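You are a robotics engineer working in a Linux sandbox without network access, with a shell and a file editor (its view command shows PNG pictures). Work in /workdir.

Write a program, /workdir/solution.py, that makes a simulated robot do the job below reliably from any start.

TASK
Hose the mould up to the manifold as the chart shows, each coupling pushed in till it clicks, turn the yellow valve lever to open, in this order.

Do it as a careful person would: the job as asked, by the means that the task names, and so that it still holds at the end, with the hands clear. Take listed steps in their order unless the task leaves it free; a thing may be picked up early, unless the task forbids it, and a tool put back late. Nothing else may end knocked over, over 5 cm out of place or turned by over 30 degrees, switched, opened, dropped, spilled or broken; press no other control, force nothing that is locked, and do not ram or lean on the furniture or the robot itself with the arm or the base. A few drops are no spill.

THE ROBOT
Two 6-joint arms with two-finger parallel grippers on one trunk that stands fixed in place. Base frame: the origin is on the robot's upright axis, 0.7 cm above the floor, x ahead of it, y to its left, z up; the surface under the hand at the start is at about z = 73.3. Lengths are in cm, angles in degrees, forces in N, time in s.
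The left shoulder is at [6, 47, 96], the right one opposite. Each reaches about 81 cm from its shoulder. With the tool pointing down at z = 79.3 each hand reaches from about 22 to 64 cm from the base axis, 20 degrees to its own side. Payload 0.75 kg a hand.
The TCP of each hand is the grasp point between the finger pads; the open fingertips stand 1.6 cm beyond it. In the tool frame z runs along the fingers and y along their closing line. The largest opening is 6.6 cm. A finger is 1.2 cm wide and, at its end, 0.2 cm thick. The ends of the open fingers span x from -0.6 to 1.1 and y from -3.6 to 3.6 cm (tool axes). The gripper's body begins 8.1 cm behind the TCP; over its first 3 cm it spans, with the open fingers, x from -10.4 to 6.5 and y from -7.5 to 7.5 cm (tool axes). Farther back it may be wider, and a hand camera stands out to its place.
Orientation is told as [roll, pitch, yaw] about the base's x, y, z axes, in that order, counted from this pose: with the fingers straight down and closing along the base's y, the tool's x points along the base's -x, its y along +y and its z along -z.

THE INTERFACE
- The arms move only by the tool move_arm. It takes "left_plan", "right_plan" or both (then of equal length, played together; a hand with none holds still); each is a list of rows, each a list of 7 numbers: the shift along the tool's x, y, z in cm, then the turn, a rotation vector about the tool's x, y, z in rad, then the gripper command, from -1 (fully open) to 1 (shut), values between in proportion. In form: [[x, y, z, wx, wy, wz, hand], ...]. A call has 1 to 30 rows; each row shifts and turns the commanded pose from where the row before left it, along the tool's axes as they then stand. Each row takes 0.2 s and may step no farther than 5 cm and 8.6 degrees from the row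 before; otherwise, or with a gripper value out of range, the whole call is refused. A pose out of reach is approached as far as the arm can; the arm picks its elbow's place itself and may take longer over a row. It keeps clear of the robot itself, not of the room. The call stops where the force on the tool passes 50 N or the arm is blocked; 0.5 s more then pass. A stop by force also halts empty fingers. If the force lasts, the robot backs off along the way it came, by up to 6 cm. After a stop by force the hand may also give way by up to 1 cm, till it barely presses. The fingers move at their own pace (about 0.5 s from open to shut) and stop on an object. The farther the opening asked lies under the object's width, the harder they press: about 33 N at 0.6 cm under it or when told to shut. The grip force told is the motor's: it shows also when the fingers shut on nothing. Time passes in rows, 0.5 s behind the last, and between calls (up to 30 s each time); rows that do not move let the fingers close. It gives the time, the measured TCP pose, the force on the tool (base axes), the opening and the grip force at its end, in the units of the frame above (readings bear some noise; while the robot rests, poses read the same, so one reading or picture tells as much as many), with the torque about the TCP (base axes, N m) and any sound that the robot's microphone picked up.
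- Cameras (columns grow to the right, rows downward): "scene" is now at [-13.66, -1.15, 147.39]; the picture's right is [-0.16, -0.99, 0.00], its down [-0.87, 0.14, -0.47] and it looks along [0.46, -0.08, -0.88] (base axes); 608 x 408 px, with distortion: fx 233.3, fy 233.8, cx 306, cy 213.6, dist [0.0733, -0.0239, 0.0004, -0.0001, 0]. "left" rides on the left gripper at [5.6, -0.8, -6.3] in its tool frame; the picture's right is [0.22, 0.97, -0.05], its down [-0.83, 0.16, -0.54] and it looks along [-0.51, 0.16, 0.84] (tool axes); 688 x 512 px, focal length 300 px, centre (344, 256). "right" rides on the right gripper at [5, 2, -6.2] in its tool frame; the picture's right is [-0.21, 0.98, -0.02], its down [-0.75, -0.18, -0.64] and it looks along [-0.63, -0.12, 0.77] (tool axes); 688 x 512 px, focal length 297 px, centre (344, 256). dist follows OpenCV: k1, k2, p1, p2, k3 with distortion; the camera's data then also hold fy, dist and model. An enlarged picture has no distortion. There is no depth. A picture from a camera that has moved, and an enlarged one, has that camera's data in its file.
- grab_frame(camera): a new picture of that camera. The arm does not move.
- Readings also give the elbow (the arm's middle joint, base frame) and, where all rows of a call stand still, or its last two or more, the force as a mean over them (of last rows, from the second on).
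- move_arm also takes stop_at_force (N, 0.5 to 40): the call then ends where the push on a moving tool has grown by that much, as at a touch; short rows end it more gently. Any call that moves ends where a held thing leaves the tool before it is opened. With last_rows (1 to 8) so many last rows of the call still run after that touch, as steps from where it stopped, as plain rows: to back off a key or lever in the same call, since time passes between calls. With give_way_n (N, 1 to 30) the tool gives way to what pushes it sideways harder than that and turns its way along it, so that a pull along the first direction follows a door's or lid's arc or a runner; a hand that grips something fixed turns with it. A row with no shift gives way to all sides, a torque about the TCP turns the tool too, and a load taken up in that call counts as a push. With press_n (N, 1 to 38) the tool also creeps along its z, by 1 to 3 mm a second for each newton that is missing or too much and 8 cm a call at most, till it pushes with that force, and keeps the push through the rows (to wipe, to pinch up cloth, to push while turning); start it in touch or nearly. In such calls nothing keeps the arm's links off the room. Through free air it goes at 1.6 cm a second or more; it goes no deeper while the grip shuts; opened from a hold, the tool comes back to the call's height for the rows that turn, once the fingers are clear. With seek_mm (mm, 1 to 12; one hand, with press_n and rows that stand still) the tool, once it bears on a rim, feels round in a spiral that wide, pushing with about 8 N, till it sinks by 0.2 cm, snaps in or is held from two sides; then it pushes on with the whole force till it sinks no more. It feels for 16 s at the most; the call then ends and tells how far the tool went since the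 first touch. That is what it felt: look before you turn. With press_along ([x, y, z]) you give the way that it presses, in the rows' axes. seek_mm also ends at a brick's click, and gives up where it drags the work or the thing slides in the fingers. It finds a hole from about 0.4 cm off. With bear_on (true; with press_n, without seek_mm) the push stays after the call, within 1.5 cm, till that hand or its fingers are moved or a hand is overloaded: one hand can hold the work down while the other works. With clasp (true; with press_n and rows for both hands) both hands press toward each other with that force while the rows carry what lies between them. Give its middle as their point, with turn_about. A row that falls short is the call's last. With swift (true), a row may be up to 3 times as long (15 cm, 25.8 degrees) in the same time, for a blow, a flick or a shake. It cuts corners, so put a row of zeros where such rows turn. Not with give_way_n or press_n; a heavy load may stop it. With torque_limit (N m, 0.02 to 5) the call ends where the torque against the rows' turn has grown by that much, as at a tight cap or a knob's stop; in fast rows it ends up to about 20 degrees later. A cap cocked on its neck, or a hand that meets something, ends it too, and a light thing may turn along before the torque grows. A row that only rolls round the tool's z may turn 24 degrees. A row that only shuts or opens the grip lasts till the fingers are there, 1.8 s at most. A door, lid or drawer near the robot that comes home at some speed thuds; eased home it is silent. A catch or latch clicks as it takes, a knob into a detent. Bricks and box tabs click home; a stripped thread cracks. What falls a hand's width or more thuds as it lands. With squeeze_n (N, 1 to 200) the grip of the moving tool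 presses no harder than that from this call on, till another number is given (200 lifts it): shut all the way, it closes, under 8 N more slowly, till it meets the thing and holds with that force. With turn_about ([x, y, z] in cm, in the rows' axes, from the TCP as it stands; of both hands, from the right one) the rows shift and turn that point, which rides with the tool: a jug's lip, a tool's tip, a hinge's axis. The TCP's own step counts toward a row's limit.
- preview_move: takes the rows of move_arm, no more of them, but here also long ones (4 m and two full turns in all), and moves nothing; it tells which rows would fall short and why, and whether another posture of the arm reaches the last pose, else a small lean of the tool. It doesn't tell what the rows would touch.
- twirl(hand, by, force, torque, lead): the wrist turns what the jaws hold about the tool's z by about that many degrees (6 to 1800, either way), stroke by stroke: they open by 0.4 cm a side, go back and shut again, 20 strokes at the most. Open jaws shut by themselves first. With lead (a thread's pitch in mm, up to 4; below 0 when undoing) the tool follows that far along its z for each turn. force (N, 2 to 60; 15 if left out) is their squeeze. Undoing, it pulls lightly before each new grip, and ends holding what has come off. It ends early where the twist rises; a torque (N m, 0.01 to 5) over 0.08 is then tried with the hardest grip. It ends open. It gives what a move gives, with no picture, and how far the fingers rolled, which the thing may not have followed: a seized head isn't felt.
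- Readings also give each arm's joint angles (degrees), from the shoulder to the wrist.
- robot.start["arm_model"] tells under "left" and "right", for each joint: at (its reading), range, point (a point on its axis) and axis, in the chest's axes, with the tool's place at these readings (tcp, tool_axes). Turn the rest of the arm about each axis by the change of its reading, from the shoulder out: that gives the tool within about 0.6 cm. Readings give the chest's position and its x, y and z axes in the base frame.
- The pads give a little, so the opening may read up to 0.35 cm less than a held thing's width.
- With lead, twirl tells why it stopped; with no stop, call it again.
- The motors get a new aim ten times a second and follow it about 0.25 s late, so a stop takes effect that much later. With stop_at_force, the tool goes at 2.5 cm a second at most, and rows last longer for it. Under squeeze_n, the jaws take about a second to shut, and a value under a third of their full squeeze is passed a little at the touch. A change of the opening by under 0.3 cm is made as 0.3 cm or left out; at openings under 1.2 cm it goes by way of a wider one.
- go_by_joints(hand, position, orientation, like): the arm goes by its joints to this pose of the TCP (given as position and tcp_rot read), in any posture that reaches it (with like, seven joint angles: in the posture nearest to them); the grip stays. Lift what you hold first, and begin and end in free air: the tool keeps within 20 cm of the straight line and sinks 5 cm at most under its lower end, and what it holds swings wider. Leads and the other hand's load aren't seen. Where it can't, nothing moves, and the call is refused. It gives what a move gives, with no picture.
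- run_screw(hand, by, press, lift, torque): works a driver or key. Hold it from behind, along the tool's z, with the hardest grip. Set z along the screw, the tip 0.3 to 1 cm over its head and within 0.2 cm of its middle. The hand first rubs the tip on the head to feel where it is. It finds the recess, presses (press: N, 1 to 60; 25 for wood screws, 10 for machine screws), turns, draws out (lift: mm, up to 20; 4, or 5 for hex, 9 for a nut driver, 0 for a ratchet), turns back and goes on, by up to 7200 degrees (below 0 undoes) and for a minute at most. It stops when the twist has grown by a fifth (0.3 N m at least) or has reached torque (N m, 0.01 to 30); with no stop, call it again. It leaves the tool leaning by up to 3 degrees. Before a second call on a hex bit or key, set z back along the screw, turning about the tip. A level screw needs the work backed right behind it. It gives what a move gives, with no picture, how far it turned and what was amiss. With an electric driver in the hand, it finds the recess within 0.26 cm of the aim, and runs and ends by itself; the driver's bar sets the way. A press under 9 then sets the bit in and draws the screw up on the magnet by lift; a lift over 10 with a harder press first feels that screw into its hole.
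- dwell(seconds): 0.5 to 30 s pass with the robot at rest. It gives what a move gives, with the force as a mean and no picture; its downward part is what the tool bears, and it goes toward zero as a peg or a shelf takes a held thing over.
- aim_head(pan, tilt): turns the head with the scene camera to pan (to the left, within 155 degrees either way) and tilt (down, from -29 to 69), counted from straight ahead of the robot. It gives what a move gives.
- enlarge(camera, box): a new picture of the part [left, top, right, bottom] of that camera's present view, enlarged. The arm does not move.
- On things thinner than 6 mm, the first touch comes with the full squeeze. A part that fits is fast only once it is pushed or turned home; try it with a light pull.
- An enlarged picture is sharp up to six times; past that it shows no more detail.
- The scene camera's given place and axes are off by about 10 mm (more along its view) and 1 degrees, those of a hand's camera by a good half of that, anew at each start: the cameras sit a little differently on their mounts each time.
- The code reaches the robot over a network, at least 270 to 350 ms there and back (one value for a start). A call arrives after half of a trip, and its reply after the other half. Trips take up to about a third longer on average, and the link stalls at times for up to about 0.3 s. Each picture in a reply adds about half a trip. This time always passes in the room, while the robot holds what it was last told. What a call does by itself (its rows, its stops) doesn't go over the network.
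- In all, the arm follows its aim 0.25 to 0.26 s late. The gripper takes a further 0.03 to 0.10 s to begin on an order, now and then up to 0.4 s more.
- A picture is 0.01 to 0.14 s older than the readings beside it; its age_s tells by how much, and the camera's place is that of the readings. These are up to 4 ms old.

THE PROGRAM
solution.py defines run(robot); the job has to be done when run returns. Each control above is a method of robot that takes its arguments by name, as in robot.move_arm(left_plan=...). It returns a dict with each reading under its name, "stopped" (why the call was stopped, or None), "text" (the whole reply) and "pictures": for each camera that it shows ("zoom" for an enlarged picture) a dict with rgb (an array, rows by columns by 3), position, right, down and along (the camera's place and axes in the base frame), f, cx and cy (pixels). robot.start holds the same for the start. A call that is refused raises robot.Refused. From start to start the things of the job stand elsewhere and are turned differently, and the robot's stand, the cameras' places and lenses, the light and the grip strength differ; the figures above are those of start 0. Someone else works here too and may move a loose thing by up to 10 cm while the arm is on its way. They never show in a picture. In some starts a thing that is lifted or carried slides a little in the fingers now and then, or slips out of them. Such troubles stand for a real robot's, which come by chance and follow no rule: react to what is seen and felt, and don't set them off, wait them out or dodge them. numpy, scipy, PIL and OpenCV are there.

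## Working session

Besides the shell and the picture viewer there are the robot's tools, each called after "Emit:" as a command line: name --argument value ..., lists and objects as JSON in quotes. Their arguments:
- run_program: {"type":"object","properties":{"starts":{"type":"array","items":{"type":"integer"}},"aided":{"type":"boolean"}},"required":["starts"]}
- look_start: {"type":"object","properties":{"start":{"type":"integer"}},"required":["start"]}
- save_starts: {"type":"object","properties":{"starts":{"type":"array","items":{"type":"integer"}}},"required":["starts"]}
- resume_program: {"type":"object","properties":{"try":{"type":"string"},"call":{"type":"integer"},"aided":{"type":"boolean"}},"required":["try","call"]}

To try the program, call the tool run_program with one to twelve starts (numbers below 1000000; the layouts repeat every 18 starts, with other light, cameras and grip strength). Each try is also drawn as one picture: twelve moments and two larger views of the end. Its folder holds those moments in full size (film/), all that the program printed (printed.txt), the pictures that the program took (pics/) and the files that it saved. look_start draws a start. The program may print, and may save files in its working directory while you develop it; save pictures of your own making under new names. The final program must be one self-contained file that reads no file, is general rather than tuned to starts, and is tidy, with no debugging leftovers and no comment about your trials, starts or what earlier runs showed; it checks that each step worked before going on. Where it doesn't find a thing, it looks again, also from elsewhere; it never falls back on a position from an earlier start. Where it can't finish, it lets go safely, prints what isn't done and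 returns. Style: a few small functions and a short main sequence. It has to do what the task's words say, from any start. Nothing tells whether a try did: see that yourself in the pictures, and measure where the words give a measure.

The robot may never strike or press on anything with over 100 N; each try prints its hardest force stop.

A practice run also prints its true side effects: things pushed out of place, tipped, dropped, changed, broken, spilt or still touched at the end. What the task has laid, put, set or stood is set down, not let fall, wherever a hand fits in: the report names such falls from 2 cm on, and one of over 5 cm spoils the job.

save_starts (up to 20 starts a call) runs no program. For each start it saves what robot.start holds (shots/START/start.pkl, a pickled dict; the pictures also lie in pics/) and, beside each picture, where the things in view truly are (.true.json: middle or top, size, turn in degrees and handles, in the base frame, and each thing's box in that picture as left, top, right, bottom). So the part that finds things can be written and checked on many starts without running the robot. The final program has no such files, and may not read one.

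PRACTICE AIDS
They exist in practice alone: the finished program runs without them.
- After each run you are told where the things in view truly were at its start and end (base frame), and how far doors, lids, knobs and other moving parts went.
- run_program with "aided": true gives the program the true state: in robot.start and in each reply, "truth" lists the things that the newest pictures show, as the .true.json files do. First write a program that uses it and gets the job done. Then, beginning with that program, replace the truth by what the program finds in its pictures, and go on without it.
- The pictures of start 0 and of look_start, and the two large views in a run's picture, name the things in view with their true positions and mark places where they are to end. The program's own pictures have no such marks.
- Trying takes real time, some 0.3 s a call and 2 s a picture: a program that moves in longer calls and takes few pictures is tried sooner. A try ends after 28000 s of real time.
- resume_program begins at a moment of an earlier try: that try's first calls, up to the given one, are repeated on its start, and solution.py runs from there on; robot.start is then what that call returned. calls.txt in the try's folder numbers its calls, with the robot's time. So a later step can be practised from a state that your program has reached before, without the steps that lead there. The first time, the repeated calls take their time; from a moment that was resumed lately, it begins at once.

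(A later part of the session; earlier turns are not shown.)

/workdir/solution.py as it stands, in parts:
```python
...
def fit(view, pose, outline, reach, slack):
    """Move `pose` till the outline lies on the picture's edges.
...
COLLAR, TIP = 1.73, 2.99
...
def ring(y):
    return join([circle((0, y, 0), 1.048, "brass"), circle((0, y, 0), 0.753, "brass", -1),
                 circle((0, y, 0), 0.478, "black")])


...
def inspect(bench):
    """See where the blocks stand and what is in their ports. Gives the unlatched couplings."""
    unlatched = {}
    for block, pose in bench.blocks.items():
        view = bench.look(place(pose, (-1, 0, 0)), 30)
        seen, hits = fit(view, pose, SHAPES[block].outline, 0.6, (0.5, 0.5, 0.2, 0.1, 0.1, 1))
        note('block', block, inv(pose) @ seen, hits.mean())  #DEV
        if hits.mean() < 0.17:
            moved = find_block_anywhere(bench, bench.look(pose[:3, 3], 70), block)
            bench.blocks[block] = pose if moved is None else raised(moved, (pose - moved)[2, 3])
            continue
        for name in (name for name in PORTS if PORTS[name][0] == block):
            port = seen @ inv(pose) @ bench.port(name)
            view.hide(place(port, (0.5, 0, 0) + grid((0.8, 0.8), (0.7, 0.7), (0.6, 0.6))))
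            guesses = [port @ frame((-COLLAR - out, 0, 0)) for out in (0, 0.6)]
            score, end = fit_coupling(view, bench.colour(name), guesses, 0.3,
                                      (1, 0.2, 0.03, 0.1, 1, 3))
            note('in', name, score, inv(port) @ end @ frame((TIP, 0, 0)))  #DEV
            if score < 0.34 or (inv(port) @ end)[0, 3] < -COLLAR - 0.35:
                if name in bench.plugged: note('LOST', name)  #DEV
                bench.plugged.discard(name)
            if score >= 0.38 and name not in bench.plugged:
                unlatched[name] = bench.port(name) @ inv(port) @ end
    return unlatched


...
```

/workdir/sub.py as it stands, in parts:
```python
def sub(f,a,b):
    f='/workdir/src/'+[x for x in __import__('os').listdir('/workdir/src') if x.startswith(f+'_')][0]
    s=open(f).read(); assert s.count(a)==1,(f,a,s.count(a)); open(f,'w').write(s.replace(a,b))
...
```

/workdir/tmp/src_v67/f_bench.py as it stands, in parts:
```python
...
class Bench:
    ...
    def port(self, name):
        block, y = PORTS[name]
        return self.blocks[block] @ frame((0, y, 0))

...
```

```bash
cd /workdir && cat > tmp/ed.py <<'E'
from sub import *
sub('h','''            port = seen @ inv(pose) @ bench.port(name)
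''','''            port = seen @ inv(pose) @ bench.port(name)
            bare = fit(view, port, ring(0), 0.1, [0.01] * 6)[1].mean() > 0.5
''')
sub('h','''            if score < 0.34 or (inv(port) @ end)[0, 3] < -COLLAR - 0.35:
''','''            if bare or (score >= 0.3 and (inv(port) @ end)[0, 3] < -COLLAR - 0.35):
''')
E
PYTHONPATH=. python tmp/ed.py && ./final.sh && wc -l solution.py && grep -n "DEV\|note(\|snapshot\|truth" solution.py; cp -r src tmp/src_v68; cp solution.py tmp/final_v4.py; cat src/g_plan.py src/e_arm.py; sed -n 90,160p src/f_bench.py
```

```text
1527 solution.py
1527 solution.py


# ---------------------------------------------------------------- room and reach

# How far the hand may lean back over the hose, and how well it then sees both tip and port.
TILTS = {-2: 0.55, 4: 0.7, 10: 0.85, 16: 1, 22: 0.85, 28: 0.3}
GRIPS = {tilt: frame((-0.4, 0, -0.85), pitch=tilt) for tilt in TILTS}  # a coupling in the hand
STRADDLE = 3.3  # the opening that passes over a sleeve

Way = namedtuple("Way", "comfort arm grip")


def clearances(bench, points):
    """How far these points are from the blocks and the plugged couplings."""
    solids = [(bench.blocks[name], *box, 0) for name in SOLIDS for box in SOLIDS[name]]
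    solids += [(bench.port(name), (-6, 0, 0), (0, 0, 0), SLEEVE_RADIUS) for name in bench.plugged]
    least = np.inf
    for pose, low, high, rounding in solids:
        local = place(inv(pose), points)
        least = np.minimum(least, norm(local - np.clip(local, low, high), axis=-1) - rounding)
    return least


def comfort(bench, arm, pose):
    """Up to 1 where the hand has room and reach to spare, below 0 where it can't go."""
    points = place(pose, arm.corners(STRADDLE))
    room = min(clearances(bench, points).min(), points[:, 0].min() - BODY)
    return min(arm.spare(pose) / 25, 2.5 * (room - 0.2), 1)


def lane(bench, name):
    """The length and the bend (degrees a cm) of a run-up to that port with room for the hose."""
    def room(choice):
        length, bend = choice
        start = bench.port(name) @ frame(yaw=bend * (length + 0.6)) @ frame((-length - TIP, 0, 0))
        return min(clearances(bench, place(start, [(-2.2, 0, 0), (-4.2, 0, 0)])).min(), 0.6)

    return max([(3, 0), (1.4, 0), (1.4, 4), (1.4, -4)], key=room)


def at_port(bench, name, roll, grip, depth, aside=0):
    """The hand's pose when the tip is at that depth, in the lane or beside it."""
    skew = lane(bench, name)[1] * (0.6 - depth + 4 * abs(aside))
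    return (bench.port(name) @ frame(yaw=skew) @ frame((depth - TIP, 0, 0), roll)
            @ frame((0, aside, 0)) @ inv(grip))


def best_roll(bench, arm, grip, name):
    """The comfort of plugging with this grip, and the sideways lean that gives it."""
    def worst(roll):
        return min(comfort(bench, arm, end @ frame(roll=roll) @ inv(grip))
                   for end in ends) * (1 - abs(roll) / 100)

    ends = [at_port(bench, name, 0, frame(), depth)
            for depth in (-lane(bench, name)[0], TIP - COLLAR)]
    return max((worst(roll), roll) for roll in range(-36, 37, 6))


def plugging_ways(bench, name):
    """The better ways to reach that port, with their comfort as a share of the best."""
    ways = [Way(best_roll(bench, arm, grip, name)[0] * TILTS[tilt], arm, grip)
            for arm, (tilt, grip) in product(bench.arms, GRIPS.items())]
    best = max(way.comfort for way in ways)
    if best <= 0:
        raise Failed("no hand can get at it")
    return [way._replace(comfort=way.comfort / best) for way in ways if way.comfort > 0.35 * best]


def span(bench, colour):
    """The length of a taut hose between its ports, round the mould's nearer corner if need be."""
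    start, end = (place(inv(bench.blocks["mould"]) @ bench.port(name), EXIT)
                  for name in bench.chart[colour])
    corner = np.array([-0.5, np.copysign(12, start[1]), 0])
    hindered = abs(start[1]) > 12 and np.cross(corner - end, start - end)[2] * start[1] < 0
    return norm(start - corner) + norm(end - corner) if hindered else norm(start - end)


def servable(bench, name):
    """Whether a hand and the hose can get to that port; prints why not."""
    colour = bench.colour(name)
    try:
        plugging_ways(bench, name)
        if name == bench.chart[colour][1] and span(bench, colour) > LONGEST_HOSE:
            raise Failed(f"the {colour} hose is too short for the way the mould stands")
    except Failed as why:
        print(f"Port {name}: {why}.")
        return False
    return True


def plugging_order(bench):
    """The mould's own loop from the right, then the other ports from the left."""
    def turn(name):
        across = any(PORTS[port][0] == "manifold" for port in bench.chart[bench.colour(name)])
        return list(PORTS).index(name) * (1 if across else -1)

    return sorted(PORTS, key=turn)


def carrying_ways(bench):
    """The ways to take hold on the bench; a sideways lean is for tight places only."""
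    grips = [(1 - abs(tilt - 22) / 40, grip) for tilt, grip in GRIPS.items()]
    grips += [(0.15, raised(GRIPS[tilt], -0.2) @ frame(roll=roll))
              for tilt, roll in product((4, 22), (-16, 16))]
    return [Way(ease, arm, grip) for arm, (ease, grip) in product(bench.arms, grips)]


def best_way(bench, ways, *ends):
    """The best of these ways for a hand that also has to reach a coupling at these poses."""
    def rated(way):
        rest = min(comfort(bench, way.arm, end @ inv(way.grip)) for end in ends)
        return way._replace(comfort=min(way.comfort, 2 * rest))

    return max(map(rated, ways), key=itemgetter(0), default=Way(-1, None, None))


def other_hoses(bench, colour):
    return np.concatenate([points for other, points in bench.hoses.items() if other != colour])


def room_at(bench, colour, places, above=0):
    """How far fingers that come down on these places stay from the blocks and the other hoses."""
    others = other_hoses(bench, colour)
    others = others[others[:, 2] > bench.top() + above]
    flare = np.interp(others[:, 2] - bench.top(), [1, 4], [0, 2])
    gaps = norm((places[..., None, :] - others) * FLAT, axis=-1) - flare
    return np.minimum(gaps.min(-1, initial=np.inf), clearances(bench, places) - 1)


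def sidestep(bench, colour, end):
    """How far to its left to straddle a coupling, so that no finger lands on a hose beside it."""
    landings = place(end, [(0, 1.8, -0.3), (0, -1.8, -0.3)])
    left, right = distance(landings, other_hoses(bench, colour)).clip(max=1.9)
    return np.clip(left - right, -0.6, 0.6)


def room_later(bench, name, places):
    """The room at these places once the hoses that come before that port's have been hung."""
    order, room = plugging_order(bench), np.inf
    for colour in {bench.colour(port) for port in set(order[:order.index(name)]) - bench.plugged}:
        if colour != bench.colour(name):
            legs = [place(bench.port(port), np.linspace(0, (-16, 0, 0), 10))
                    for port in bench.chart[colour]]
            room = min(room, np.min(distance(places * FLAT, np.linspace(*legs, 10) * FLAT)) - 1.5)
    return room


def free_spot(bench, name, end):
    """The way to carry that end to a free spot from where a hand gets on to its port; the spot."""
    def merit(spot):
        body = place(spot, [(-3, 0, 0), (0, 0, 0), (2, 0, 0)])
        return (6 * min(*room_at(bench, colour, body), room_later(bench, name, body), 4)
                - norm(body[1] - place(port, (-16, 0, 0))) - 0.7 * norm(body[1] - end[:3, 3]))

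    colour, port, onward = bench.colour(name), bench.port(name), plugging_ways(bench, name)
    places = (45, 0, bench.top() + SLEEVE_RADIUS) + grid((18, 1.5), (45, 1.5), (0, 1))
    for anchor in bench.anchors(colour):
        places = places[norm(places - anchor, axis=1) < max(norm(place(port, EXIT) - anchor), 24)]
    spots = [frame(point, yaw=np.clip(heading(pointing(point, point - end[:3, 3])), -most, most))
             for point in places for most in (20, 50)]
    easiest = best_way(bench, carrying_ways(bench), end).comfort
    ways = [way for way in carrying_ways(bench) if way.comfort > 0.35 * easiest]
    for spring, spot in product((2.5, 1, 0), sorted(spots, key=merit, reverse=True)[:700]):
        if all(best_way(bench, onward, spot @ frame((x, y, 0))).comfort > 0.05
               for x, y in ((spring, spring), (spring, -spring), (-spring / 2, 0))):
            way = best_way(bench, ways, end, spot)
            if way.comfort > 0.05:
                return way, spot
    raise Failed("no hand can bring the coupling to a free spot")


def snags(bench, colour, way, poses):
    """Whether the hand's camera would sweep through another hose between these poses."""
    ends = [place(pose @ inv(way.grip) @ way.arm.mount, CAMERA) for pose in poses]
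    return distance(np.linspace(*ends, 6), other_hoses(bench, colour)).min() < 1.5


def tug_merits(bench, colour, end, hold, goals):
    """Best are short, untried pulls with room that leave the end free and pointing ahead."""
    leash, trails = norm(end - hold), unit(end - goals)
    ends = goals + leash * trails
    on_the_way = room_at(bench, colour, np.linspace(hold[None], goals, 7), above=1.5).min(0)
    return (8 * min(room_at(bench, colour, hold), 3) - leash * (2 + leash / 20)
            + np.interp(on_the_way, [-1, 0.5, 3], [-60, 2, 12])
            + 6 * np.minimum(room_at(bench, colour, ends), ends[:, 0] - BODY - 6).clip(max=5)
            + 30 * np.minimum(trails[:, 0], 0.7)
            + distance(goals, end) - 1.3 * distance(goals, hold)
            - 8 * sum(distance(goals, tried) < 4 for tried in bench.tugged[-5:]))


def best_tug(bench, colour, end):
    """The way to draw the end at that place into the open, and the hose's poses in that pull."""
    own, tugs = bench.hoses[colour], []
    pulls = np.concatenate([circle(0, far, "", axes=(0, 1), count=18).points for far in (6, 9, 12)])
    for i in np.flatnonzero((own[:, 2] < bench.top() + 2) & (distance(own, end) > 4))[::2]:
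        near = own[distance(own, own[i]) < 2]
        axis = np.linalg.svd(near - near.mean(0))[2][0] * FLAT
        point = np.r_[own[i, :2], bench.top() + 0.7]
        goals = point + pulls
        draws = distance(goals, end) > norm(end - point) + 3
        for anchor in bench.anchors(colour):
            draws &= distance(goals, anchor) < max(norm(point - anchor) + 1, 0.85 * SPACING * i - 3)
        merits = tug_merits(bench, colour, end, point, goals)
        tugs += [(merit, pointing(point, way), pointing(goal, way))
                 for merit, goal in zip(merits[draws], goals[draws]) for way in (axis, -axis)]
    for _, *poses in sorted(tugs, key=itemgetter(0), reverse=True):
        ways = [way for way in carrying_ways(bench) if not snags(bench, colour, way, poses)]
        way = best_way(bench, ways, *poses)
        if way.comfort > 0.2:
            return way, *poses
    raise Failed(f"no hand can get at the {colour} hose")


def route(bench, arm, colour, goal):
    """Poses that lead a held coupling round the blocks, and round or else over hanging hoses."""
    def lifted(pose, height):
        return raised(pose, bench.top() + height - pose[2, 3])

    def room(poses):
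        points = np.concatenate([place(pose, body) for pose in poses])
        return clearances(bench, points).min() if min(map(arm.spare, poses)) > -4 else -1

    def hooks(poses):
        gaps = distance([pose[:3, 3] for pose in poses], loops)
        return gaps.min() < min(2.5, 0.9 * gaps[0])

    def cost(poses):
        places = np.array([pose[:3, 3] for pose in poses])
        low = places[0, 2] < bench.top() + 8
        gaps = distance(np.linspace(places[::2], places[1:2], 12) * FLAT, loops * FLAT)
        crossing = gaps.min() < min(5, 0.9 * gaps[0].min())
        for anchor in bench.anchors(colour):
            first, middle, last = distance(places, anchor)
            crossing += 3.0 * (middle > max(first, 24 if low else last) + 1)
        return (norm(places[1] - midway[:3, 3]) * (1 if low else 3)
                + crossing * (200 if low else 40))

    start, body = arm.pose(), np.r_[arm.corners(2), [(2.6, 0, -2), (-3, 0, -1), (0, 0, -1.8)]]
    loops = np.reshape([point for other, points in bench.hoses.items() for point in points
                        if len(bench.anchors(other)) == 2], (-1, 3))
    midway = lifted(arm.path(start, goal, 2)[1], 9.3)
    routes = [(lifted(start, z), lifted(frame(aside) @ midway, z), lifted(goal, max(z, 9.3)))
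              for z in (3.5, 6.5, 9.3, 11.5, 14.5) for aside in grid((18, 3), (18, 3), (0, 1))]
    for first, via, last in sorted(routes, key=cost):
        needed = np.clip(0.8 * room([first, last]), 0.8, 2.5)
        if room([via]) <= needed:
            continue
        path = arm.path(first, via, 10) + arm.path(via, last, 10)
        if room(path) > needed and not hooks(path):
            note('route', first[:3, 3], via[:3, 3], last[:3, 3], cost((first, via, last)))  #DEV
            return first, via, last
    raise Failed("there is no way round the blocks")


# ---------------------------------------------------------------- the arms

OPEN = 6.6
BODY = 18.5  # the robot's own front
# Corners of the hand's rail and bracket, and of its camera in the camera's frame.
PALM = [*product((-2.8, 2.8), (-7.5, -5, -2, 2, 5, 7.5), [8.1]),
        *product((6.5, 10.4), (-2.2, 2.2), [9.6])]
CAMERA = list(product((-1, 1), (-1, 1), (-2, 0)))
JOINT_RANGES = np.array([[-120, -40, 18, -85, 10, -168], [120, 78.5, 152, 85, 120, 168]])
STIFFNESS = np.array([7000, 30000, 30000, 7500, 15000, 1000])  # of the joints, N cm a radian
SLACK = np.radians([0.4, 2.2, 1.4, 0.8, 1.2, 0.8])  # what a joint's command loses in turning back
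MOST_LAG = np.radians(6.7)  # a joint that lags much more counts as blocked


def about_y(angle):
    c, s = np.cos(angle), np.sin(angle)
    return np.array([[c, 0, s], [0, 1, 0], [-s, 0, c]])


def about_z(angle):
    c, s = np.cos(angle), np.sin(angle)
    return np.array([[c, -s, 0], [s, c, 0], [0, 0, 1]])


class Arm:
    """One arm. Its hand's frame lies at the TCP: x away from the camera, z up the fingers."""

    def __init__(self, robot, side):
        self.robot, self.side, self.reply = robot, side, robot.start
        model = robot.start["arm_model"][side]
        points = np.array(model["point"])
        self.shoulder = points[1] + robot.start["chest position"]
        self.links = norm(np.diff([points[1], points[3], points[5], model["tcp"]], axis=0), axis=1)
        self.home = frame((27, np.sign(self.shoulder[1]) * 52, 108))
        self.offsets = np.zeros(6)  # true joint angles less the motors' angles
        self.aim, self.jaws = self.pose(), OPEN
        self.given_mount = inv(self.aim) @ View(robot.start["pictures"][side]).pose
        self.mount = self.given_mount
        self.lead = np.zeros(6)  # how far the command has to run ahead of the hand
        self.sounds = []

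    def __getitem__(self, reading):
        return self.reply[f"{self.side}_{reading}"]

    def angles(self):
        return self.joints(frame(self["position"], *self["tcp_rot"])) + self.offsets

    def pose(self):
        return self.pose_at(self.angles())

    def joints(self, pose):
        """The joint angles for that pose, or for the nearest one that the arm stretches to."""
        upper, fore, hand = self.links
        wrist = pose[:3, 3] + hand * pose[:3, 2] - self.shoulder
        bend = (wrist @ wrist - upper ** 2 - fore ** 2) / (2 * upper * fore)
        elbow = np.arccos(np.clip(bend, -1, np.cos(np.radians(JOINT_RANGES[0, 2] - 1))))
        shoulder = np.arccos(unit(wrist)[2]) - np.angle(upper + fore * np.exp(1j * elbow))
        waist = np.arctan2(wrist[1], wrist[0])
        rest = (about_z(waist) @ about_y(shoulder + elbow)).T @ pose[:3, :3] * [-1, 1, -1]
        way = np.copysign(1, rest[0, 2])
        return np.array([waist, shoulder, elbow, np.arctan2(way * rest[1, 2], way * rest[0, 2]),
                         way * np.arccos(rest[2, 2]),
                         np.arctan2(way * rest[2, 1], -way * rest[2, 0])])

    def pose_at(self, joints):
        upper = about_z(joints[0]) @ about_y(joints[1])
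        fore = upper @ about_y(joints[2])
        hand = fore @ about_z(joints[3]) @ about_y(joints[4]) @ about_z(joints[5])
        pose = np.eye(4)
        pose[:3, :3] = hand * [-1, 1, -1]
        pose[:3, 3] = self.shoulder + self.links @ [upper[:, 2], fore[:, 2], hand[:, 2]]
        return pose

    def spare(self, pose):
        """Degrees left before a joint leaves its useful range; below 0 out of reach."""
        return np.min((np.degrees(self.joints(pose)) - JOINT_RANGES) * [[1], [-1]])

    def corners(self, width):
        """Points on the outside of the hand at that opening, in the hand's frame."""
        fingers = finger(width, 1, range(8)) + finger(width, -1, range(8))
        return np.r_[fingers, PALM, place(self.mount, CAMERA)]

    def within_reach(self, pose):
        ahead = max(0, BODY - place(pose, self.corners(0))[:, 0].min())
        return self.pose_at(self.joints(frame((ahead, 0, 0)) @ pose))

    def path(self, start, goal, count):
        """Poses along the straight line, turned as the joints would turn them."""
        poses = [self.pose_at(joints)
                 for joints in np.linspace(self.joints(start), self.joints(goal), count + 1)]
        for pose, position in zip(poses, np.linspace(start[:3, 3], goal[:3, 3], count + 1)):
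            pose[:3, 3] = position
        return [start, *map(self.within_reach, poses[1:])]

    def move(self, *poses, step=3.0, rest=1):
        """Lead the commanded pose through these poses, by so many cm a row."""
        rows = []
        for pose in poses:
            pose = self.pose_at(self.joints(pose) - self.offsets)
            sizes = norm(steps(self.path(self.aim, pose, 8)).reshape(-1, 2, 3), axis=2) * [8, 190]
            path = self.path(self.aim, pose, int(sizes.max() / step) + 1)
            rows += list(steps(path))
            self.aim = path[-1]
        rows = [[*map(float, row * np.tile([-1, 1, -1], 2)), float(1 - 2 * self.jaws / OPEN)]
                for row in rows + [np.zeros(6)] * rest]
        for i in range(0, len(rows), 30):
            self.reply = self.robot.move_arm(**{f"{self.side}_plan": rows[i:i + 30]})
            if self.reply.get("heard"):
                self.sounds.append(self.reply["heard"])
                note('heard', self.reply["heard"])  #DEV
            self.check_arrival()

    def check_arrival(self):
        if self.reply["stopped"] or "out of reach" in self.reply["text"]:
            note('STOP', [v for k, v in self.reply.items() if k == 'stopped' or 'reach' in k])  #DEV
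            self.aim = frame(self["position"], *self["tcp_rot"])
            raise Stopped(f"the {self.side} arm was stopped")

    def swing(self, pose):
        """Go by the joints. This also sets the commanded pose anew."""
        self.reply = self.robot.go_by_joints(
            hand=self.side, position=pose[:3, 3].tolist(),
            orientation=Rotation.from_matrix(pose[:3, :3]).as_euler("xyz", degrees=True).tolist(),
            like=np.degrees(np.insert(self.joints(pose), 2, 0)).tolist())
        self.aim = pose
        self.check_arrival()

    def go_home(self):
        """Leave the head camera's view."""
        try:
            self.swing(self.home)
        except self.robot.Refused:
            self.move(self.home)
            self.swing(self.home)

    def ease(self, *poses, learn=0.0):
        """Glide through near poses, and learn that share of the miss at the last. Gives the miss.

        The joints stick and jump in small moves, but trail an even move always alike.
        """
        self.move(*(pose @ twist(self.lead) for pose in poses), step=0.6)
        miss = untwist(inv(poses[-1]) @ self.pose())
        self.lead = self.lead - learn * miss
        return miss

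    def press(self, pose, point, force, step=0.6):
        """Command the joints so far past `pose` that the hand exerts that force at `point`."""
        joints = self.joints(pose @ twist(self.lead))
        local = place(inv(self.pose_at(joints)), point)
        levers = [(place(self.pose_at(joints + d), local) - point) * 1e4 for d in 1e-4 * np.eye(6)]
        ahead = joints + levers @ force / STIFFNESS - self.angles()
        self.move(self.pose_at(self.angles() + ahead.clip(-MOST_LAG, MOST_LAG)), step=step)

    def grip(self, width):
        self.jaws = width
        self.move()

    def look(self, point=None, width=None):
        """The camera's view, or its enlarged view of so many cm around a point."""
        camera = self.pose() @ self.mount
        view = take_view(self.robot, self.side, camera, point, width)
        view.pose = camera
        for side in (-1, 1):
            if self.jaws or side * self.mount[1, 3] > self["opening"] / 2:
                view.hide(place(self.pose(), finger(self["opening"], side, (0, 5))))
        return view


def take_view(robot, name, camera=None, point=None, width=None):
    if point is None:
        return View(robot.grab_frame(camera=name)["pictures"][name])
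    lens = View(robot.start["pictures"][name])
    lens.pose = camera
    half = lens.size / 2 * np.clip(width * lens.scale(point) / lens.size[0], 1 / 6, 0.95)
    middle = np.clip(lens.project(point), half, lens.size - half)
    box = [int(edge) for edge in np.r_[middle - half, middle + half]]
    return View(robot.enlarge(camera=name, box=box)["pictures"]["zoom"])


def solve_offsets(bench, sightings):
    """Fit the arms' joint offsets and the blocks' level poses to what the hands have seen."""
    seen = dict(bench.blocks)

    def misfit(x):
        for arm, offsets in zip(bench.arms, x[:12].reshape(2, 6)):
            arm.offsets = np.radians(offsets)
        for (name, pose), step in zip(seen.items(), x[12:].reshape(2, 4)):
            bench.blocks[name] = frame(pose[:3, 3] + step[:3], yaw=heading(pose) + step[3])
        errors = [untwist(inv(bench.blocks[name]) @ arm.pose_at(angles + arm.offsets) @ relative)
                  for arm, angles, name, relative in sightings]
        misfit.e = np.array(errors)  #DEV
        return np.r_[np.ravel(errors / np.repeat([0.12, 0.01], 3)),
                     x / np.r_[[0.7, 0.7, 0.7, 3, 3, 3] * 2, [5] * 8]]

    misfit(least_squares(misfit, np.zeros(20), loss="soft_l1", f_scale=2).x)
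    note('calib', len(sightings), np.sqrt((misfit.e**2).mean(0))*[1,1,1,57,57,57], *[np.degrees(a.offsets) for a in bench.arms], *bench.blocks.values())  #DEV
    return seen


def align_head(bench, view, seen):
    """Correct the head camera's pose so that it sees the blocks where the hands do."""
    def pixels(blocks):
        points = [place(blocks[name], SHAPES[name].outline.points[::9]) for name in seen]
        return view.project(np.concatenate(points)).ravel()

    def misfit(step):
        view.pose = bench.head @ twist(step)
        return np.r_[(pixels(bench.blocks) - wanted) / 0.5, step / np.repeat([1.5, 0.015], 3)]

    view.pose = bench.head
    wanted = pixels(seen)
    bench.head_fix = twist(least_squares(misfit, np.zeros(6)).x)
    note('head', bench.head_fix)  #DEV


def survey(bench):
    """Read the chart, find the blocks, and calibrate cameras and arms on them."""
    for arm in bench.arms:
        arm.mount = first_found("a finger", map(find_camera_mount, finger_views(arm)))
        arm.go_home()
    for view in overviews(bench):
        bench.chart = read_chart(view) or bench.chart
        bench.blocks = {name: find_block_anywhere(bench, view, name) for name in SOLIDS}
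        if all(found is not None for found in (bench.chart, *bench.blocks.values())):
            break
    else:
        raise Failed("the chart, the mould or the manifold was not found")
    sightings = []
    for arm in bench.arms:
        for name, block in bench.blocks.items():
            for pose in viewpoints(arm, block, 4):
                arm.move(pose, rest=3)
                found = find_block(arm.look(block[:3, 3], 36), name, block, 5, 8)
                note('sight', arm.side, name, arm.pose(), found)  #DEV
                if found is not None:
                    sightings.append((arm, arm.angles(), name, inv(arm.pose()) @ found))
        arm.move(raised(arm.pose(), 8), rest=0)
        arm.go_home()
        if sum(sighting[0] is arm for sighting in sightings) < 2:
            raise Failed(f"the {arm.side} hand does not see the ports")
    align_head(bench, view, solve_offsets(bench, sightings))
```

Emit:
run_program --starts '[132,133,134,135,136,137,138,139,140,141,142,143]'

```text
start 132: the program ran to its end; ended at 575 s after 299 calls; force stops 0; side effects: none; picture: runs/068_start132/film.png
truly, at the start (base frame, cm): black hose middle [30.2, 19.2, 74.6]; black coupling middle [39.7, 20.4, 74.9], turned -114.0 degrees; black coupling middle [40.9, 14.4, 74.9], turned -94.0 degrees; red hose middle [27.2, -6.5, 74.5]; red coupling middle [38.3, 6.2, 74.9], turned -80.0 degrees; red coupling middle [38.6, -18.6, 74.9], turned -96.0 degrees; blue hose middle [24.6, -28.8, 74.5]; blue coupling middle [36.3, -24.7, 74.9], turned -112.0 degrees; blue coupling middle [32.2, -41.2, 74.9], turned -123.0 degrees; yellow valve lever middle [51.8, 10.0, 84.0], turned to 0.0 degrees (shut 0.0, open 90.0)
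truly, at the end (base frame, cm): black hose middle [56.2, -29.7, 78.2]; black coupling middle [56.7, -19.0, 79.6], turned -19.0 degrees; black coupling middle [62.0, -20.9, 79.6], turned -18.0 degrees; red hose middle [40.8, -4.6, 81.0]; red coupling middle [37.5, -19.3, 75.9], turned 79.0 degrees; red coupling middle [47.4, 11.9, 79.6], turned 92.0 degrees; blue hose middle [42.7, -9.5, 80.9]; blue coupling middle [51.4, -17.3, 79.6], turned 162.0 degrees; blue coupling middle [47.4, 5.5, 79.6], turned -88.0 degrees; yellow valve lever middle [51.8, 10.0, 84.0], turned to 0.0 degrees (shut 0.0, open 90.0)
truly, parts that move: yellow valve lever turns from 0 (shut) to 90 (open) degrees: 0 at the start, 0 to 0 on the way, 0 at the end
Port 4: the red hose is too short for the way the mould stands.
Stopped: the valve has to stay shut while a port is empty. Not done: port 4, the valve.

start 133: the program ran to its end; ended at 773 s after 408 calls; force stops 0; side effects: none; picture: runs/068_start133/film.png
truly, at the start (base frame, cm): black hose middle [46.6, 13.4, 74.1]; black coupling middle [57.2, 16.5, 74.4], turned -103.0 degrees; black coupling middle [56.6, 7.3, 74.4], turned -97.0 degrees; red hose middle [27.1, -22.9, 74.0]; red coupling middle [32.0, -7.8, 74.4], turned -62.0 degrees; red coupling middle [42.3, -27.3, 74.4], turned -62.0 degrees; blue hose middle [25.0, -36.4, 74.2]; blue coupling middle [26.9, -23.3, 74.5], turned -43.0 degrees; blue coupling middle [39.1, -36.0, 74.4], turned -60.0 degrees; yellow valve lever middle [51.7, 0.0, 83.5], turned to 0.0 degrees (shut 0.0, open 90.0)
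truly, at the end (base frame, cm): black hose middle [49.5, -32.6, 77.8]; black coupling middle [59.4, -28.4, 79.1], turned 128.0 degrees; black coupling middle [55.9, -24.1, 79.1], turned 127.0 degrees; red hose middle [50.2, -17.4, 79.8]; red coupling middle [47.4, 1.8, 79.2], turned -86.0 degrees; red coupling middle [62.8, -32.8, 79.2], turned -54.0 degrees; blue hose middle [40.7, -15.3, 77.5]; blue coupling middle [47.5, -4.6, 79.1], turned -88.0 degrees; blue coupling middle [52.5, -19.6, 79.1], turned -52.0 degrees; yellow valve lever middle [56.3, -4.3, 83.5], turned to 90.0 degrees (shut 0.0, open 90.0); red tape gun middle [37.7, 73.6, 76.4], turned 6.0 degrees
truly, parts that move: yellow valve lever turns from 0 (shut) to 90 (open) degrees: 0 at the start, 0 to 90 on the way, 90 at the end

start 134: the program ran to its end; ended at 1567 s after 821 calls; force stops 1, the hardest at 50 N; side effects: none; picture: runs/068_start134/film.png
truly, at the start (base frame, cm): black hose middle [31.4, 28.9, 73.9]; black coupling middle [41.9, 36.4, 74.2], turned -73.0 degrees; black coupling middle [41.4, 22.6, 74.2], turned -96.0 degrees; red hose middle [28.5, -4.5, 73.8]; red coupling middle [35.8, 9.4, 74.2], turned -74.0 degrees; red coupling middle [41.9, -9.1, 74.2], turned -53.0 degrees; blue hose middle [36.2, -35.0, 73.8]; blue coupling middle [42.5, -24.7, 74.2], turned -74.0 degrees; blue coupling middle [50.0, -39.5, 74.2], turned -84.0 degrees; yellow valve lever middle [52.5, 13.1, 83.3], turned to 0.0 degrees (shut 0.0, open 90.0); steel mould middle [59.8, -13.0, 78.6], turned -145.0 degrees
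truly, at the end (base frame, cm): black hose middle [50.9, -6.3, 79.5]; black coupling middle [50.4, -9.4, 78.9], turned -138.0 degrees; black coupling middle [54.0, -5.3, 78.8], turned -149.0 degrees; red hose middle [37.1, 1.4, 76.5]; red coupling middle [48.0, 14.5, 78.9], turned -83.0 degrees; red coupling middle [46.3, -13.3, 78.8], turned -135.0 degrees; blue hose middle [36.2, -1.2, 75.6]; blue coupling middle [48.8, 8.2, 78.9], turned -83.0 degrees; blue coupling middle [40.7, -17.2, 74.2], turned -141.0 degrees; yellow valve lever middle [52.5, 13.1, 83.3], turned to 0.0 degrees (shut 0.0, open 90.0)
truly, parts that move: yellow valve lever turns from 0 (shut) to 90 (open) degrees: 0 at the start, 0 to 0 on the way, 0 at the end
Port 1: no hand can get at it.
Port 3: the coupling did not click in port 3.
Port 3: the coupling did not click in port 3.
Port 3: the coupling did not click in port 3.
Port 2: the black coupling is not where it was seen.
Port 2: no hand can get at the black hose.
Port 2: no hand can get at the black hose.
Port 2: no hand can get at the black hose.
Port 2: no hand can get at the black hose.
Port 3: the coupling did not click in port 3.
Port 4: the coupling did not click in port 4.
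Port 2: the right arm was stopped.
Port 2: the coupling does not go into port 2.
Port 2: the coupling did not click in port 2.
Port 2: no hand can get at the black hose.
Port 2: the black coupling was not gripped.
Stopped: the valve has to stay shut while a port is empty. Not done: port 1, port 2, the valve.

start 135: the program ran to its end; ended at 632 s after 345 calls; force stops 0; side effects: none; picture: runs/068_start135/film.png
truly, at the start (base frame, cm): black hose middle [37.7, 15.9, 75.5]; black coupling middle [47.2, 19.7, 75.5], turned -97.0 degrees; black coupling middle [49.1, 12.2, 75.5], turned -87.0 degrees; red hose middle [27.3, 3.4, 75.1]; red coupling middle [43.4, 8.7, 75.5], turned -109.0 degrees; red coupling middle [31.0, -12.4, 75.5], turned -122.0 degrees; blue hose middle [34.0, -24.1, 75.1]; blue coupling middle [48.2, -21.5, 75.5], turned -113.0 degrees; blue coupling middle [36.0, -39.1, 75.5], turned -145.0 degrees; yellow valve lever middle [55.1, 0.8, 84.5], turned to 0.0 degrees (shut 0.0, open 90.0); steel mould middle [64.5, -23.1, 79.9], turned -80.0 degrees
truly, at the end (base frame, cm): black hose middle [45.8, -26.6, 78.1]; black coupling middle [55.3, -21.9, 80.1], turned -82.0 degrees; black coupling middle [56.2, -27.5, 80.1], turned -79.0 degrees; red hose middle [47.2, -15.4, 80.2]; red coupling middle [50.9, 3.2, 80.2], turned -93.0 degrees; red coupling middle [57.3, -32.9, 80.2], turned -81.0 degrees; blue hose middle [42.2, -11.2, 77.9]; blue coupling middle [54.3, -16.4, 80.1], turned 100.0 degrees; blue coupling middle [50.3, -3.2, 80.1], turned -95.0 degrees; yellow valve lever middle [59.0, -4.1, 84.5], turned to 90.0 degrees (shut 0.0, open 90.0)
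truly, parts that move: yellow valve lever turns from 0 (shut) to 90 (open) degrees: 0 at the start, 0 to 90 on the way, 90 at the end

start 136: the program ran to its end; ended at 427 s after 233 calls; force stops 0; side effects: none; picture: runs/068_start136/film.png
truly, at the start (base frame, cm): black hose middle [28.3, 9.8, 74.8]; black coupling middle [37.0, 20.9, 74.8], turned -61.0 degrees; black coupling middle [38.7, 0.6, 74.8], turned -108.0 degrees; red hose middle [33.2, -2.5, 74.4]; red coupling middle [42.1, 12.3, 74.8], turned -80.0 degrees; red coupling middle [44.0, -19.5, 74.8], turned -123.0 degrees; blue hose middle [36.6, -48.9, 74.4]; blue coupling middle [38.2, -35.4, 74.8], turned -37.0 degrees; blue coupling middle [50.0, -47.4, 74.8], turned -53.0 degrees; yellow valve lever middle [51.2, 5.5, 83.9], turned to 0.0 degrees (shut 0.0, open 90.0)
truly, at the end (base frame, cm): black hose middle [52.0, -31.8, 78.0]; black coupling middle [56.4, -22.1, 79.5], turned -41.0 degrees; black coupling middle [60.7, -25.7, 79.5], turned -40.0 degrees; red hose middle [33.5, -5.0, 75.7]; red coupling middle [46.9, 7.3, 79.5], turned -88.0 degrees; red coupling middle [38.1, -24.4, 74.8], turned -140.0 degrees; blue hose middle [41.1, -12.1, 77.9]; blue coupling middle [47.0, 0.8, 79.5], turned -86.0 degrees; blue coupling middle [52.0, -18.6, 79.4], turned -40.0 degrees; yellow valve lever middle [51.2, 5.5, 83.9], turned to 0.0 degrees (shut 0.0, open 90.0); red tape gun middle [37.2, 79.1, 76.8], turned 6.0 degrees
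truly, parts that move: yellow valve lever turns from 0 (shut) to 90 (open) degrees: 0 at the start, 0 to 0 on the way, 0 at the end
Port 4: the red hose is too short for the way the mould stands.
Stopped: the valve has to stay shut while a port is empty. Not done: port 4, the valve.

start 137: the program ran to its end; ended at 517 s after 288 calls; force stops 0; side effects: none; picture: runs/068_start137/film.png
truly, at the start (base frame, cm): black hose middle [30.3, 22.8, 73.9]; black coupling middle [39.8, 18.4, 74.2], turned -144.0 degrees; black coupling middle [35.8, 12.9, 74.2], turned -126.0 degrees; red hose middle [29.1, 0.3, 73.8]; red coupling middle [40.0, 3.8, 74.2], turned -136.0 degrees; red coupling middle [39.3, -9.5, 74.2], turned -85.0 degrees; blue hose middle [30.2, -21.8, 73.9]; blue coupling middle [40.2, -22.3, 74.2], turned -144.0 degrees; blue coupling middle [36.8, -34.4, 74.2], turned -131.0 degrees; yellow valve lever middle [54.2, 12.1, 83.3], turned to 0.0 degrees (shut 0.0, open 90.0); steel mould middle [59.5, -13.4, 78.6], turned -47.0 degrees
truly, at the end (base frame, cm): black hose middle [45.3, -26.4, 77.4]; black coupling middle [51.0, -17.5, 79.0], turned -48.0 degrees; black coupling middle [55.0, -21.5, 78.9], turned -46.0 degrees; red hose middle [37.7, 1.2, 77.8]; red coupling middle [49.9, 13.9, 78.9], turned -89.0 degrees; red coupling middle [35.7, -18.6, 75.1], turned -102.0 degrees; blue hose middle [39.5, -4.1, 79.1]; blue coupling middle [47.3, -13.4, 79.0], turned 132.0 degrees; blue coupling middle [50.0, 7.5, 78.9], turned 91.0 degrees; yellow valve lever middle [54.2, 12.1, 83.3], turned to 0.0 degrees (shut 0.0, open 90.0)
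truly, parts that move: yellow valve lever turns from 0 (shut) to 90 (open) degrees: 0 at the start, 0 to 0 on the way, 0 at the end
Port 4: the red hose is too short for the way the mould stands.
Stopped: the valve has to stay shut while a port is empty. Not done: port 4, the valve.

start 138: the program ran to its end; ended at 697 s after 370 calls; force stops 0; side effects: none; picture: runs/068_start138/film.png
truly, at the start (base frame, cm): black hose middle [42.1, 17.7, 75.4]; black coupling middle [50.8, 20.6, 75.8], turned -102.0 degrees; black coupling middle [53.5, 17.5, 75.8], turned -72.0 degrees; red hose middle [27.3, -9.8, 75.4]; red coupling middle [39.2, 2.9, 75.8], turned -82.0 degrees; red coupling middle [37.5, -22.5, 75.8], turned -96.0 degrees; blue hose middle [31.6, -22.8, 75.7]; blue coupling middle [41.6, -15.9, 75.8], turned -89.0 degrees; blue coupling middle [42.9, -26.4, 75.8], turned -74.0 degrees; yellow valve lever middle [54.0, 3.2, 84.8], turned to 0.0 degrees (shut 0.0, open 90.0); steel mould middle [56.9, -23.5, 80.2], turned -115.0 degrees
truly, at the end (base frame, cm): black hose middle [39.6, -15.8, 78.6]; black coupling middle [50.1, -17.3, 80.5], turned -115.0 degrees; black coupling middle [47.7, -22.4, 80.5], turned -114.0 degrees; red hose middle [38.4, -8.8, 79.3]; red coupling middle [49.9, 5.6, 80.4], turned -96.0 degrees; red coupling middle [45.4, -27.5, 80.5], turned -115.0 degrees; blue hose middle [41.8, -5.0, 79.0]; blue coupling middle [52.4, -12.2, 80.4], turned -117.0 degrees; blue coupling middle [49.2, -0.8, 80.5], turned -96.0 degrees; yellow valve lever middle [57.9, -1.8, 84.8], turned to 90.0 degrees (shut 0.0, open 90.0)
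truly, parts that move: yellow valve lever turns from 0 (shut) to 90 (open) degrees: 0 at the start, 0 to 90 on the way, 90 at the end

start 139: the program ran to its end; ended at 722 s after 385 calls; force stops 0; side effects: none; picture: runs/068_start139/film.png
truly, at the start (base frame, cm): black hose middle [30.4, 10.6, 74.3]; black coupling middle [40.0, 17.4, 74.7], turned -79.0 degrees; black coupling middle [41.3, 7.6, 74.7], turned -80.0 degrees; red hose middle [25.6, -14.2, 74.3]; red coupling middle [37.5, -6.9, 74.7], turned -113.0 degrees; red coupling middle [35.9, -26.6, 74.7], turned -98.0 degrees; blue hose middle [25.1, -39.5, 74.3]; blue coupling middle [38.6, -36.4, 74.7], turned -101.0 degrees; blue coupling middle [32.5, -46.0, 74.7], turned -84.0 degrees; yellow valve lever middle [50.2, -0.1, 83.7], turned to 0.0 degrees (shut 0.0, open 90.0); steel mould middle [51.8, -23.7, 79.1], turned -63.0 degrees
truly, at the end (base frame, cm): black hose middle [34.8, -32.4, 77.8]; black coupling middle [42.6, -25.2, 79.3], turned -65.0 degrees; black coupling middle [45.2, -30.2, 79.3], turned -63.0 degrees; red hose middle [40.7, -17.7, 80.0]; red coupling middle [45.9, 1.9, 79.4], turned -89.0 degrees; red coupling middle [47.8, -35.2, 79.4], turned -64.0 degrees; blue hose middle [33.0, -13.5, 79.2]; blue coupling middle [40.0, -20.2, 79.3], turned 117.0 degrees; blue coupling middle [45.9, -4.5, 79.4], turned -91.0 degrees; yellow valve lever middle [54.6, -4.6, 83.7], turned to 90.0 degrees (shut 0.0, open 90.0); red tape gun middle [39.5, 74.1, 76.7], turned 4.0 degrees
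truly, parts that move: yellow valve lever turns from 0 (shut) to 90 (open) degrees: 0 at the start, 0 to 90 on the way, 90 at the end

start 140: the program ran to its end; ended at 696 s after 372 calls; force stops 0; side effects: none; picture: runs/068_start140/film.png
truly, at the start (base frame, cm): black hose middle [24.3, 26.6, 74.4]; black coupling middle [37.5, 24.9, 74.7], turned -114.0 degrees; black coupling middle [27.9, 16.6, 74.7], turned -123.0 degrees; red hose middle [29.8, 0.3, 74.3]; red coupling middle [38.8, 15.5, 74.7], turned -60.0 degrees; red coupling middle [41.4, -6.0, 74.7], turned -57.0 degrees; blue hose middle [28.0, -35.2, 74.4]; blue coupling middle [38.5, -34.7, 74.7], turned -131.0 degrees; blue coupling middle [36.7, -44.7, 74.7], turned -109.0 degrees; yellow valve lever middle [49.3, 8.0, 83.8], turned to 0.0 degrees (shut 0.0, open 90.0); steel mould middle [55.0, -17.0, 79.1], turned -103.0 degrees
truly, at the end (base frame, cm): black hose middle [36.5, -12.8, 77.2]; black coupling middle [47.0, -12.3, 79.4], turned -104.0 degrees; black coupling middle [45.8, -17.8, 79.4], turned -103.0 degrees; red hose middle [35.7, -5.7, 78.4]; red coupling middle [45.1, 10.1, 79.4], turned -91.0 degrees; red coupling middle [44.4, -23.2, 79.4], turned -103.0 degrees; blue hose middle [36.2, -1.6, 76.9]; blue coupling middle [44.9, 3.7, 79.4], turned -92.0 degrees; blue coupling middle [48.3, -6.9, 79.4], turned -102.0 degrees; yellow valve lever middle [53.7, 3.4, 83.8], turned to 90.0 degrees (shut 0.0, open 90.0)
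truly, parts that move: yellow valve lever turns from 0 (shut) to 90 (open) degrees: 0 at the start, 0 to 90 on the way, 90 at the end

start 141: the program ran to its end; ended at 500 s after 277 calls; force stops 0; side effects: none; picture: runs/068_start141/film.png
truly, at the start (base frame, cm): black hose middle [38.1, 29.1, 73.7]; black coupling middle [45.0, 38.9, 74.1], turned -58.0 degrees; black coupling middle [49.0, 29.9, 74.1], turned -55.0 degrees; red hose middle [26.0, 6.7, 73.7]; red coupling middle [39.0, 14.2, 74.1], turned -112.0 degrees; red coupling middle [35.3, -4.7, 74.1], turned -88.0 degrees; blue hose middle [30.9, -24.4, 73.7]; blue coupling middle [34.9, -12.5, 74.1], turned -64.0 degrees; blue coupling middle [45.9, -28.1, 74.1], turned -83.0 degrees; yellow valve lever middle [52.7, 14.9, 83.2], turned to 0.0 degrees (shut 0.0, open 90.0); steel mould middle [60.9, -9.7, 78.5], turned -32.0 degrees
truly, at the end (base frame, cm): black hose middle [50.7, -25.9, 77.2]; black coupling middle [53.8, -15.6, 78.8], turned -33.0 degrees; black coupling middle [58.5, -18.7, 78.8], turned -32.0 degrees; red hose middle [34.4, 8.8, 75.1]; red coupling middle [48.5, 17.1, 78.8], turned -95.0 degrees; red coupling middle [42.6, -3.6, 74.2], turned -100.0 degrees; blue hose middle [41.6, -3.2, 76.0]; blue coupling middle [48.0, 10.7, 78.8], turned -94.0 degrees; blue coupling middle [49.1, -12.6, 78.8], turned -33.0 degrees; yellow valve lever middle [52.7, 14.9, 83.2], turned to 0.0 degrees (shut 0.0, open 90.0)
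truly, parts that move: yellow valve lever turns from 0 (shut) to 90 (open) degrees: 0 at the start, 0 to 0 on the way, 0 at the end
Port 4: the red hose is too short for the way the mould stands.
Stopped: the valve has to stay shut while a port is empty. Not done: port 4, the valve.

start 142: the program ran to its end; ended at 777 s after 403 calls; force stops 0; side effects: none; picture: runs/068_start142/film.png
truly, at the start (base frame, cm): black hose middle [27.7, 9.9, 75.0]; black coupling middle [38.2, 16.3, 75.3], turned -78.0 degrees; black coupling middle [37.6, 7.2, 75.3], turned -73.0 degrees; red hose middle [31.1, -14.2, 74.9]; red coupling middle [39.3, -0.7, 75.3], turned -75.0 degrees; red coupling middle [44.9, -21.9, 75.3], turned -75.0 degrees; blue hose middle [31.3, -39.3, 75.0]; blue coupling middle [36.0, -27.6, 75.3], turned -53.0 degrees; blue coupling middle [40.7, -35.4, 75.3], turned -23.0 degrees; yellow valve lever middle [49.9, 4.7, 84.4], turned to 0.0 degrees (shut 0.0, open 90.0); steel mould middle [58.3, -20.1, 79.7], turned -105.0 degrees
truly, at the end (base frame, cm): black hose middle [39.8, -15.0, 78.4]; black coupling middle [50.5, -15.0, 80.0], turned -106.0 degrees; black coupling middle [49.0, -20.4, 80.0], turned -104.0 degrees; red hose middle [36.9, -9.3, 78.7]; red coupling middle [45.5, 6.2, 80.0], turned -85.0 degrees; red coupling middle [47.6, -25.8, 80.1], turned -105.0 degrees; blue hose middle [38.8, -6.2, 77.5]; blue coupling middle [45.9, -0.2, 80.0], turned -85.0 degrees; blue coupling middle [52.0, -9.7, 80.0], turned -104.0 degrees; yellow valve lever middle [54.8, 0.6, 84.4], turned to 90.0 degrees (shut 0.0, open 90.0); red tape gun middle [31.5, 77.3, 77.3], turned 10.0 degrees
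truly, parts that move: yellow valve lever turns from 0 (shut) to 90 (open) degrees: 0 at the start, 0 to 90 on the way, 90 at the end

start 143: the program ran to its end; ended at 960 s after 503 calls; force stops 5, the hardest at 50 N; side effects: none; picture: runs/068_start143/film.png
truly, at the start (base frame, cm): black hose middle [25.0, 21.0, 75.0]; black coupling middle [36.1, 21.2, 75.3], turned -112.0 degrees; black coupling middle [33.9, 17.2, 75.3], turned -83.0 degrees; red hose middle [34.0, -13.9, 74.9]; red coupling middle [39.5, 2.5, 75.3], turned -56.0 degrees; red coupling middle [47.8, -19.2, 75.3], turned -56.0 degrees; blue hose middle [33.1, -40.1, 75.0]; blue coupling middle [41.1, -32.3, 75.3], turned -77.0 degrees; blue coupling middle [44.3, -38.5, 75.3], turned -50.0 degrees; yellow valve lever middle [50.5, 8.9, 84.4], turned to 0.0 degrees (shut 0.0, open 90.0); steel mould middle [61.3, -13.2, 79.7], turned -118.0 degrees
truly, at the end (base frame, cm): black hose middle [43.7, -7.0, 75.7]; black coupling middle [50.8, -11.7, 75.3], turned -149.0 degrees; black coupling middle [52.0, -11.5, 80.0], turned -116.0 degrees; red hose middle [37.9, -2.3, 77.4]; red coupling middle [46.4, 11.2, 80.0], turned -94.0 degrees; red coupling middle [49.5, -16.5, 80.0], turned -117.0 degrees; blue hose middle [42.9, -2.3, 78.3]; blue coupling middle [45.6, 4.8, 80.0], turned -94.0 degrees; blue coupling middle [57.2, -1.6, 80.0], turned -114.0 degrees; yellow valve lever middle [50.5, 8.9, 84.4], turned to 0.0 degrees (shut 0.0, open 90.0)
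truly, parts that move: yellow valve lever turns from 0 (shut) to 90 (open) degrees: 0 at the start, 0 to 0 on the way, 0 at the end
Port 2: the right arm was stopped.
Port 2: the right arm was stopped.
Port 2: the right arm was stopped.
Port 2: the black coupling was not gripped.
Port 2: the right arm was stopped.
Stopped: the valve has to stay shut while a port is empty. Not done: port 2, the valve.
```

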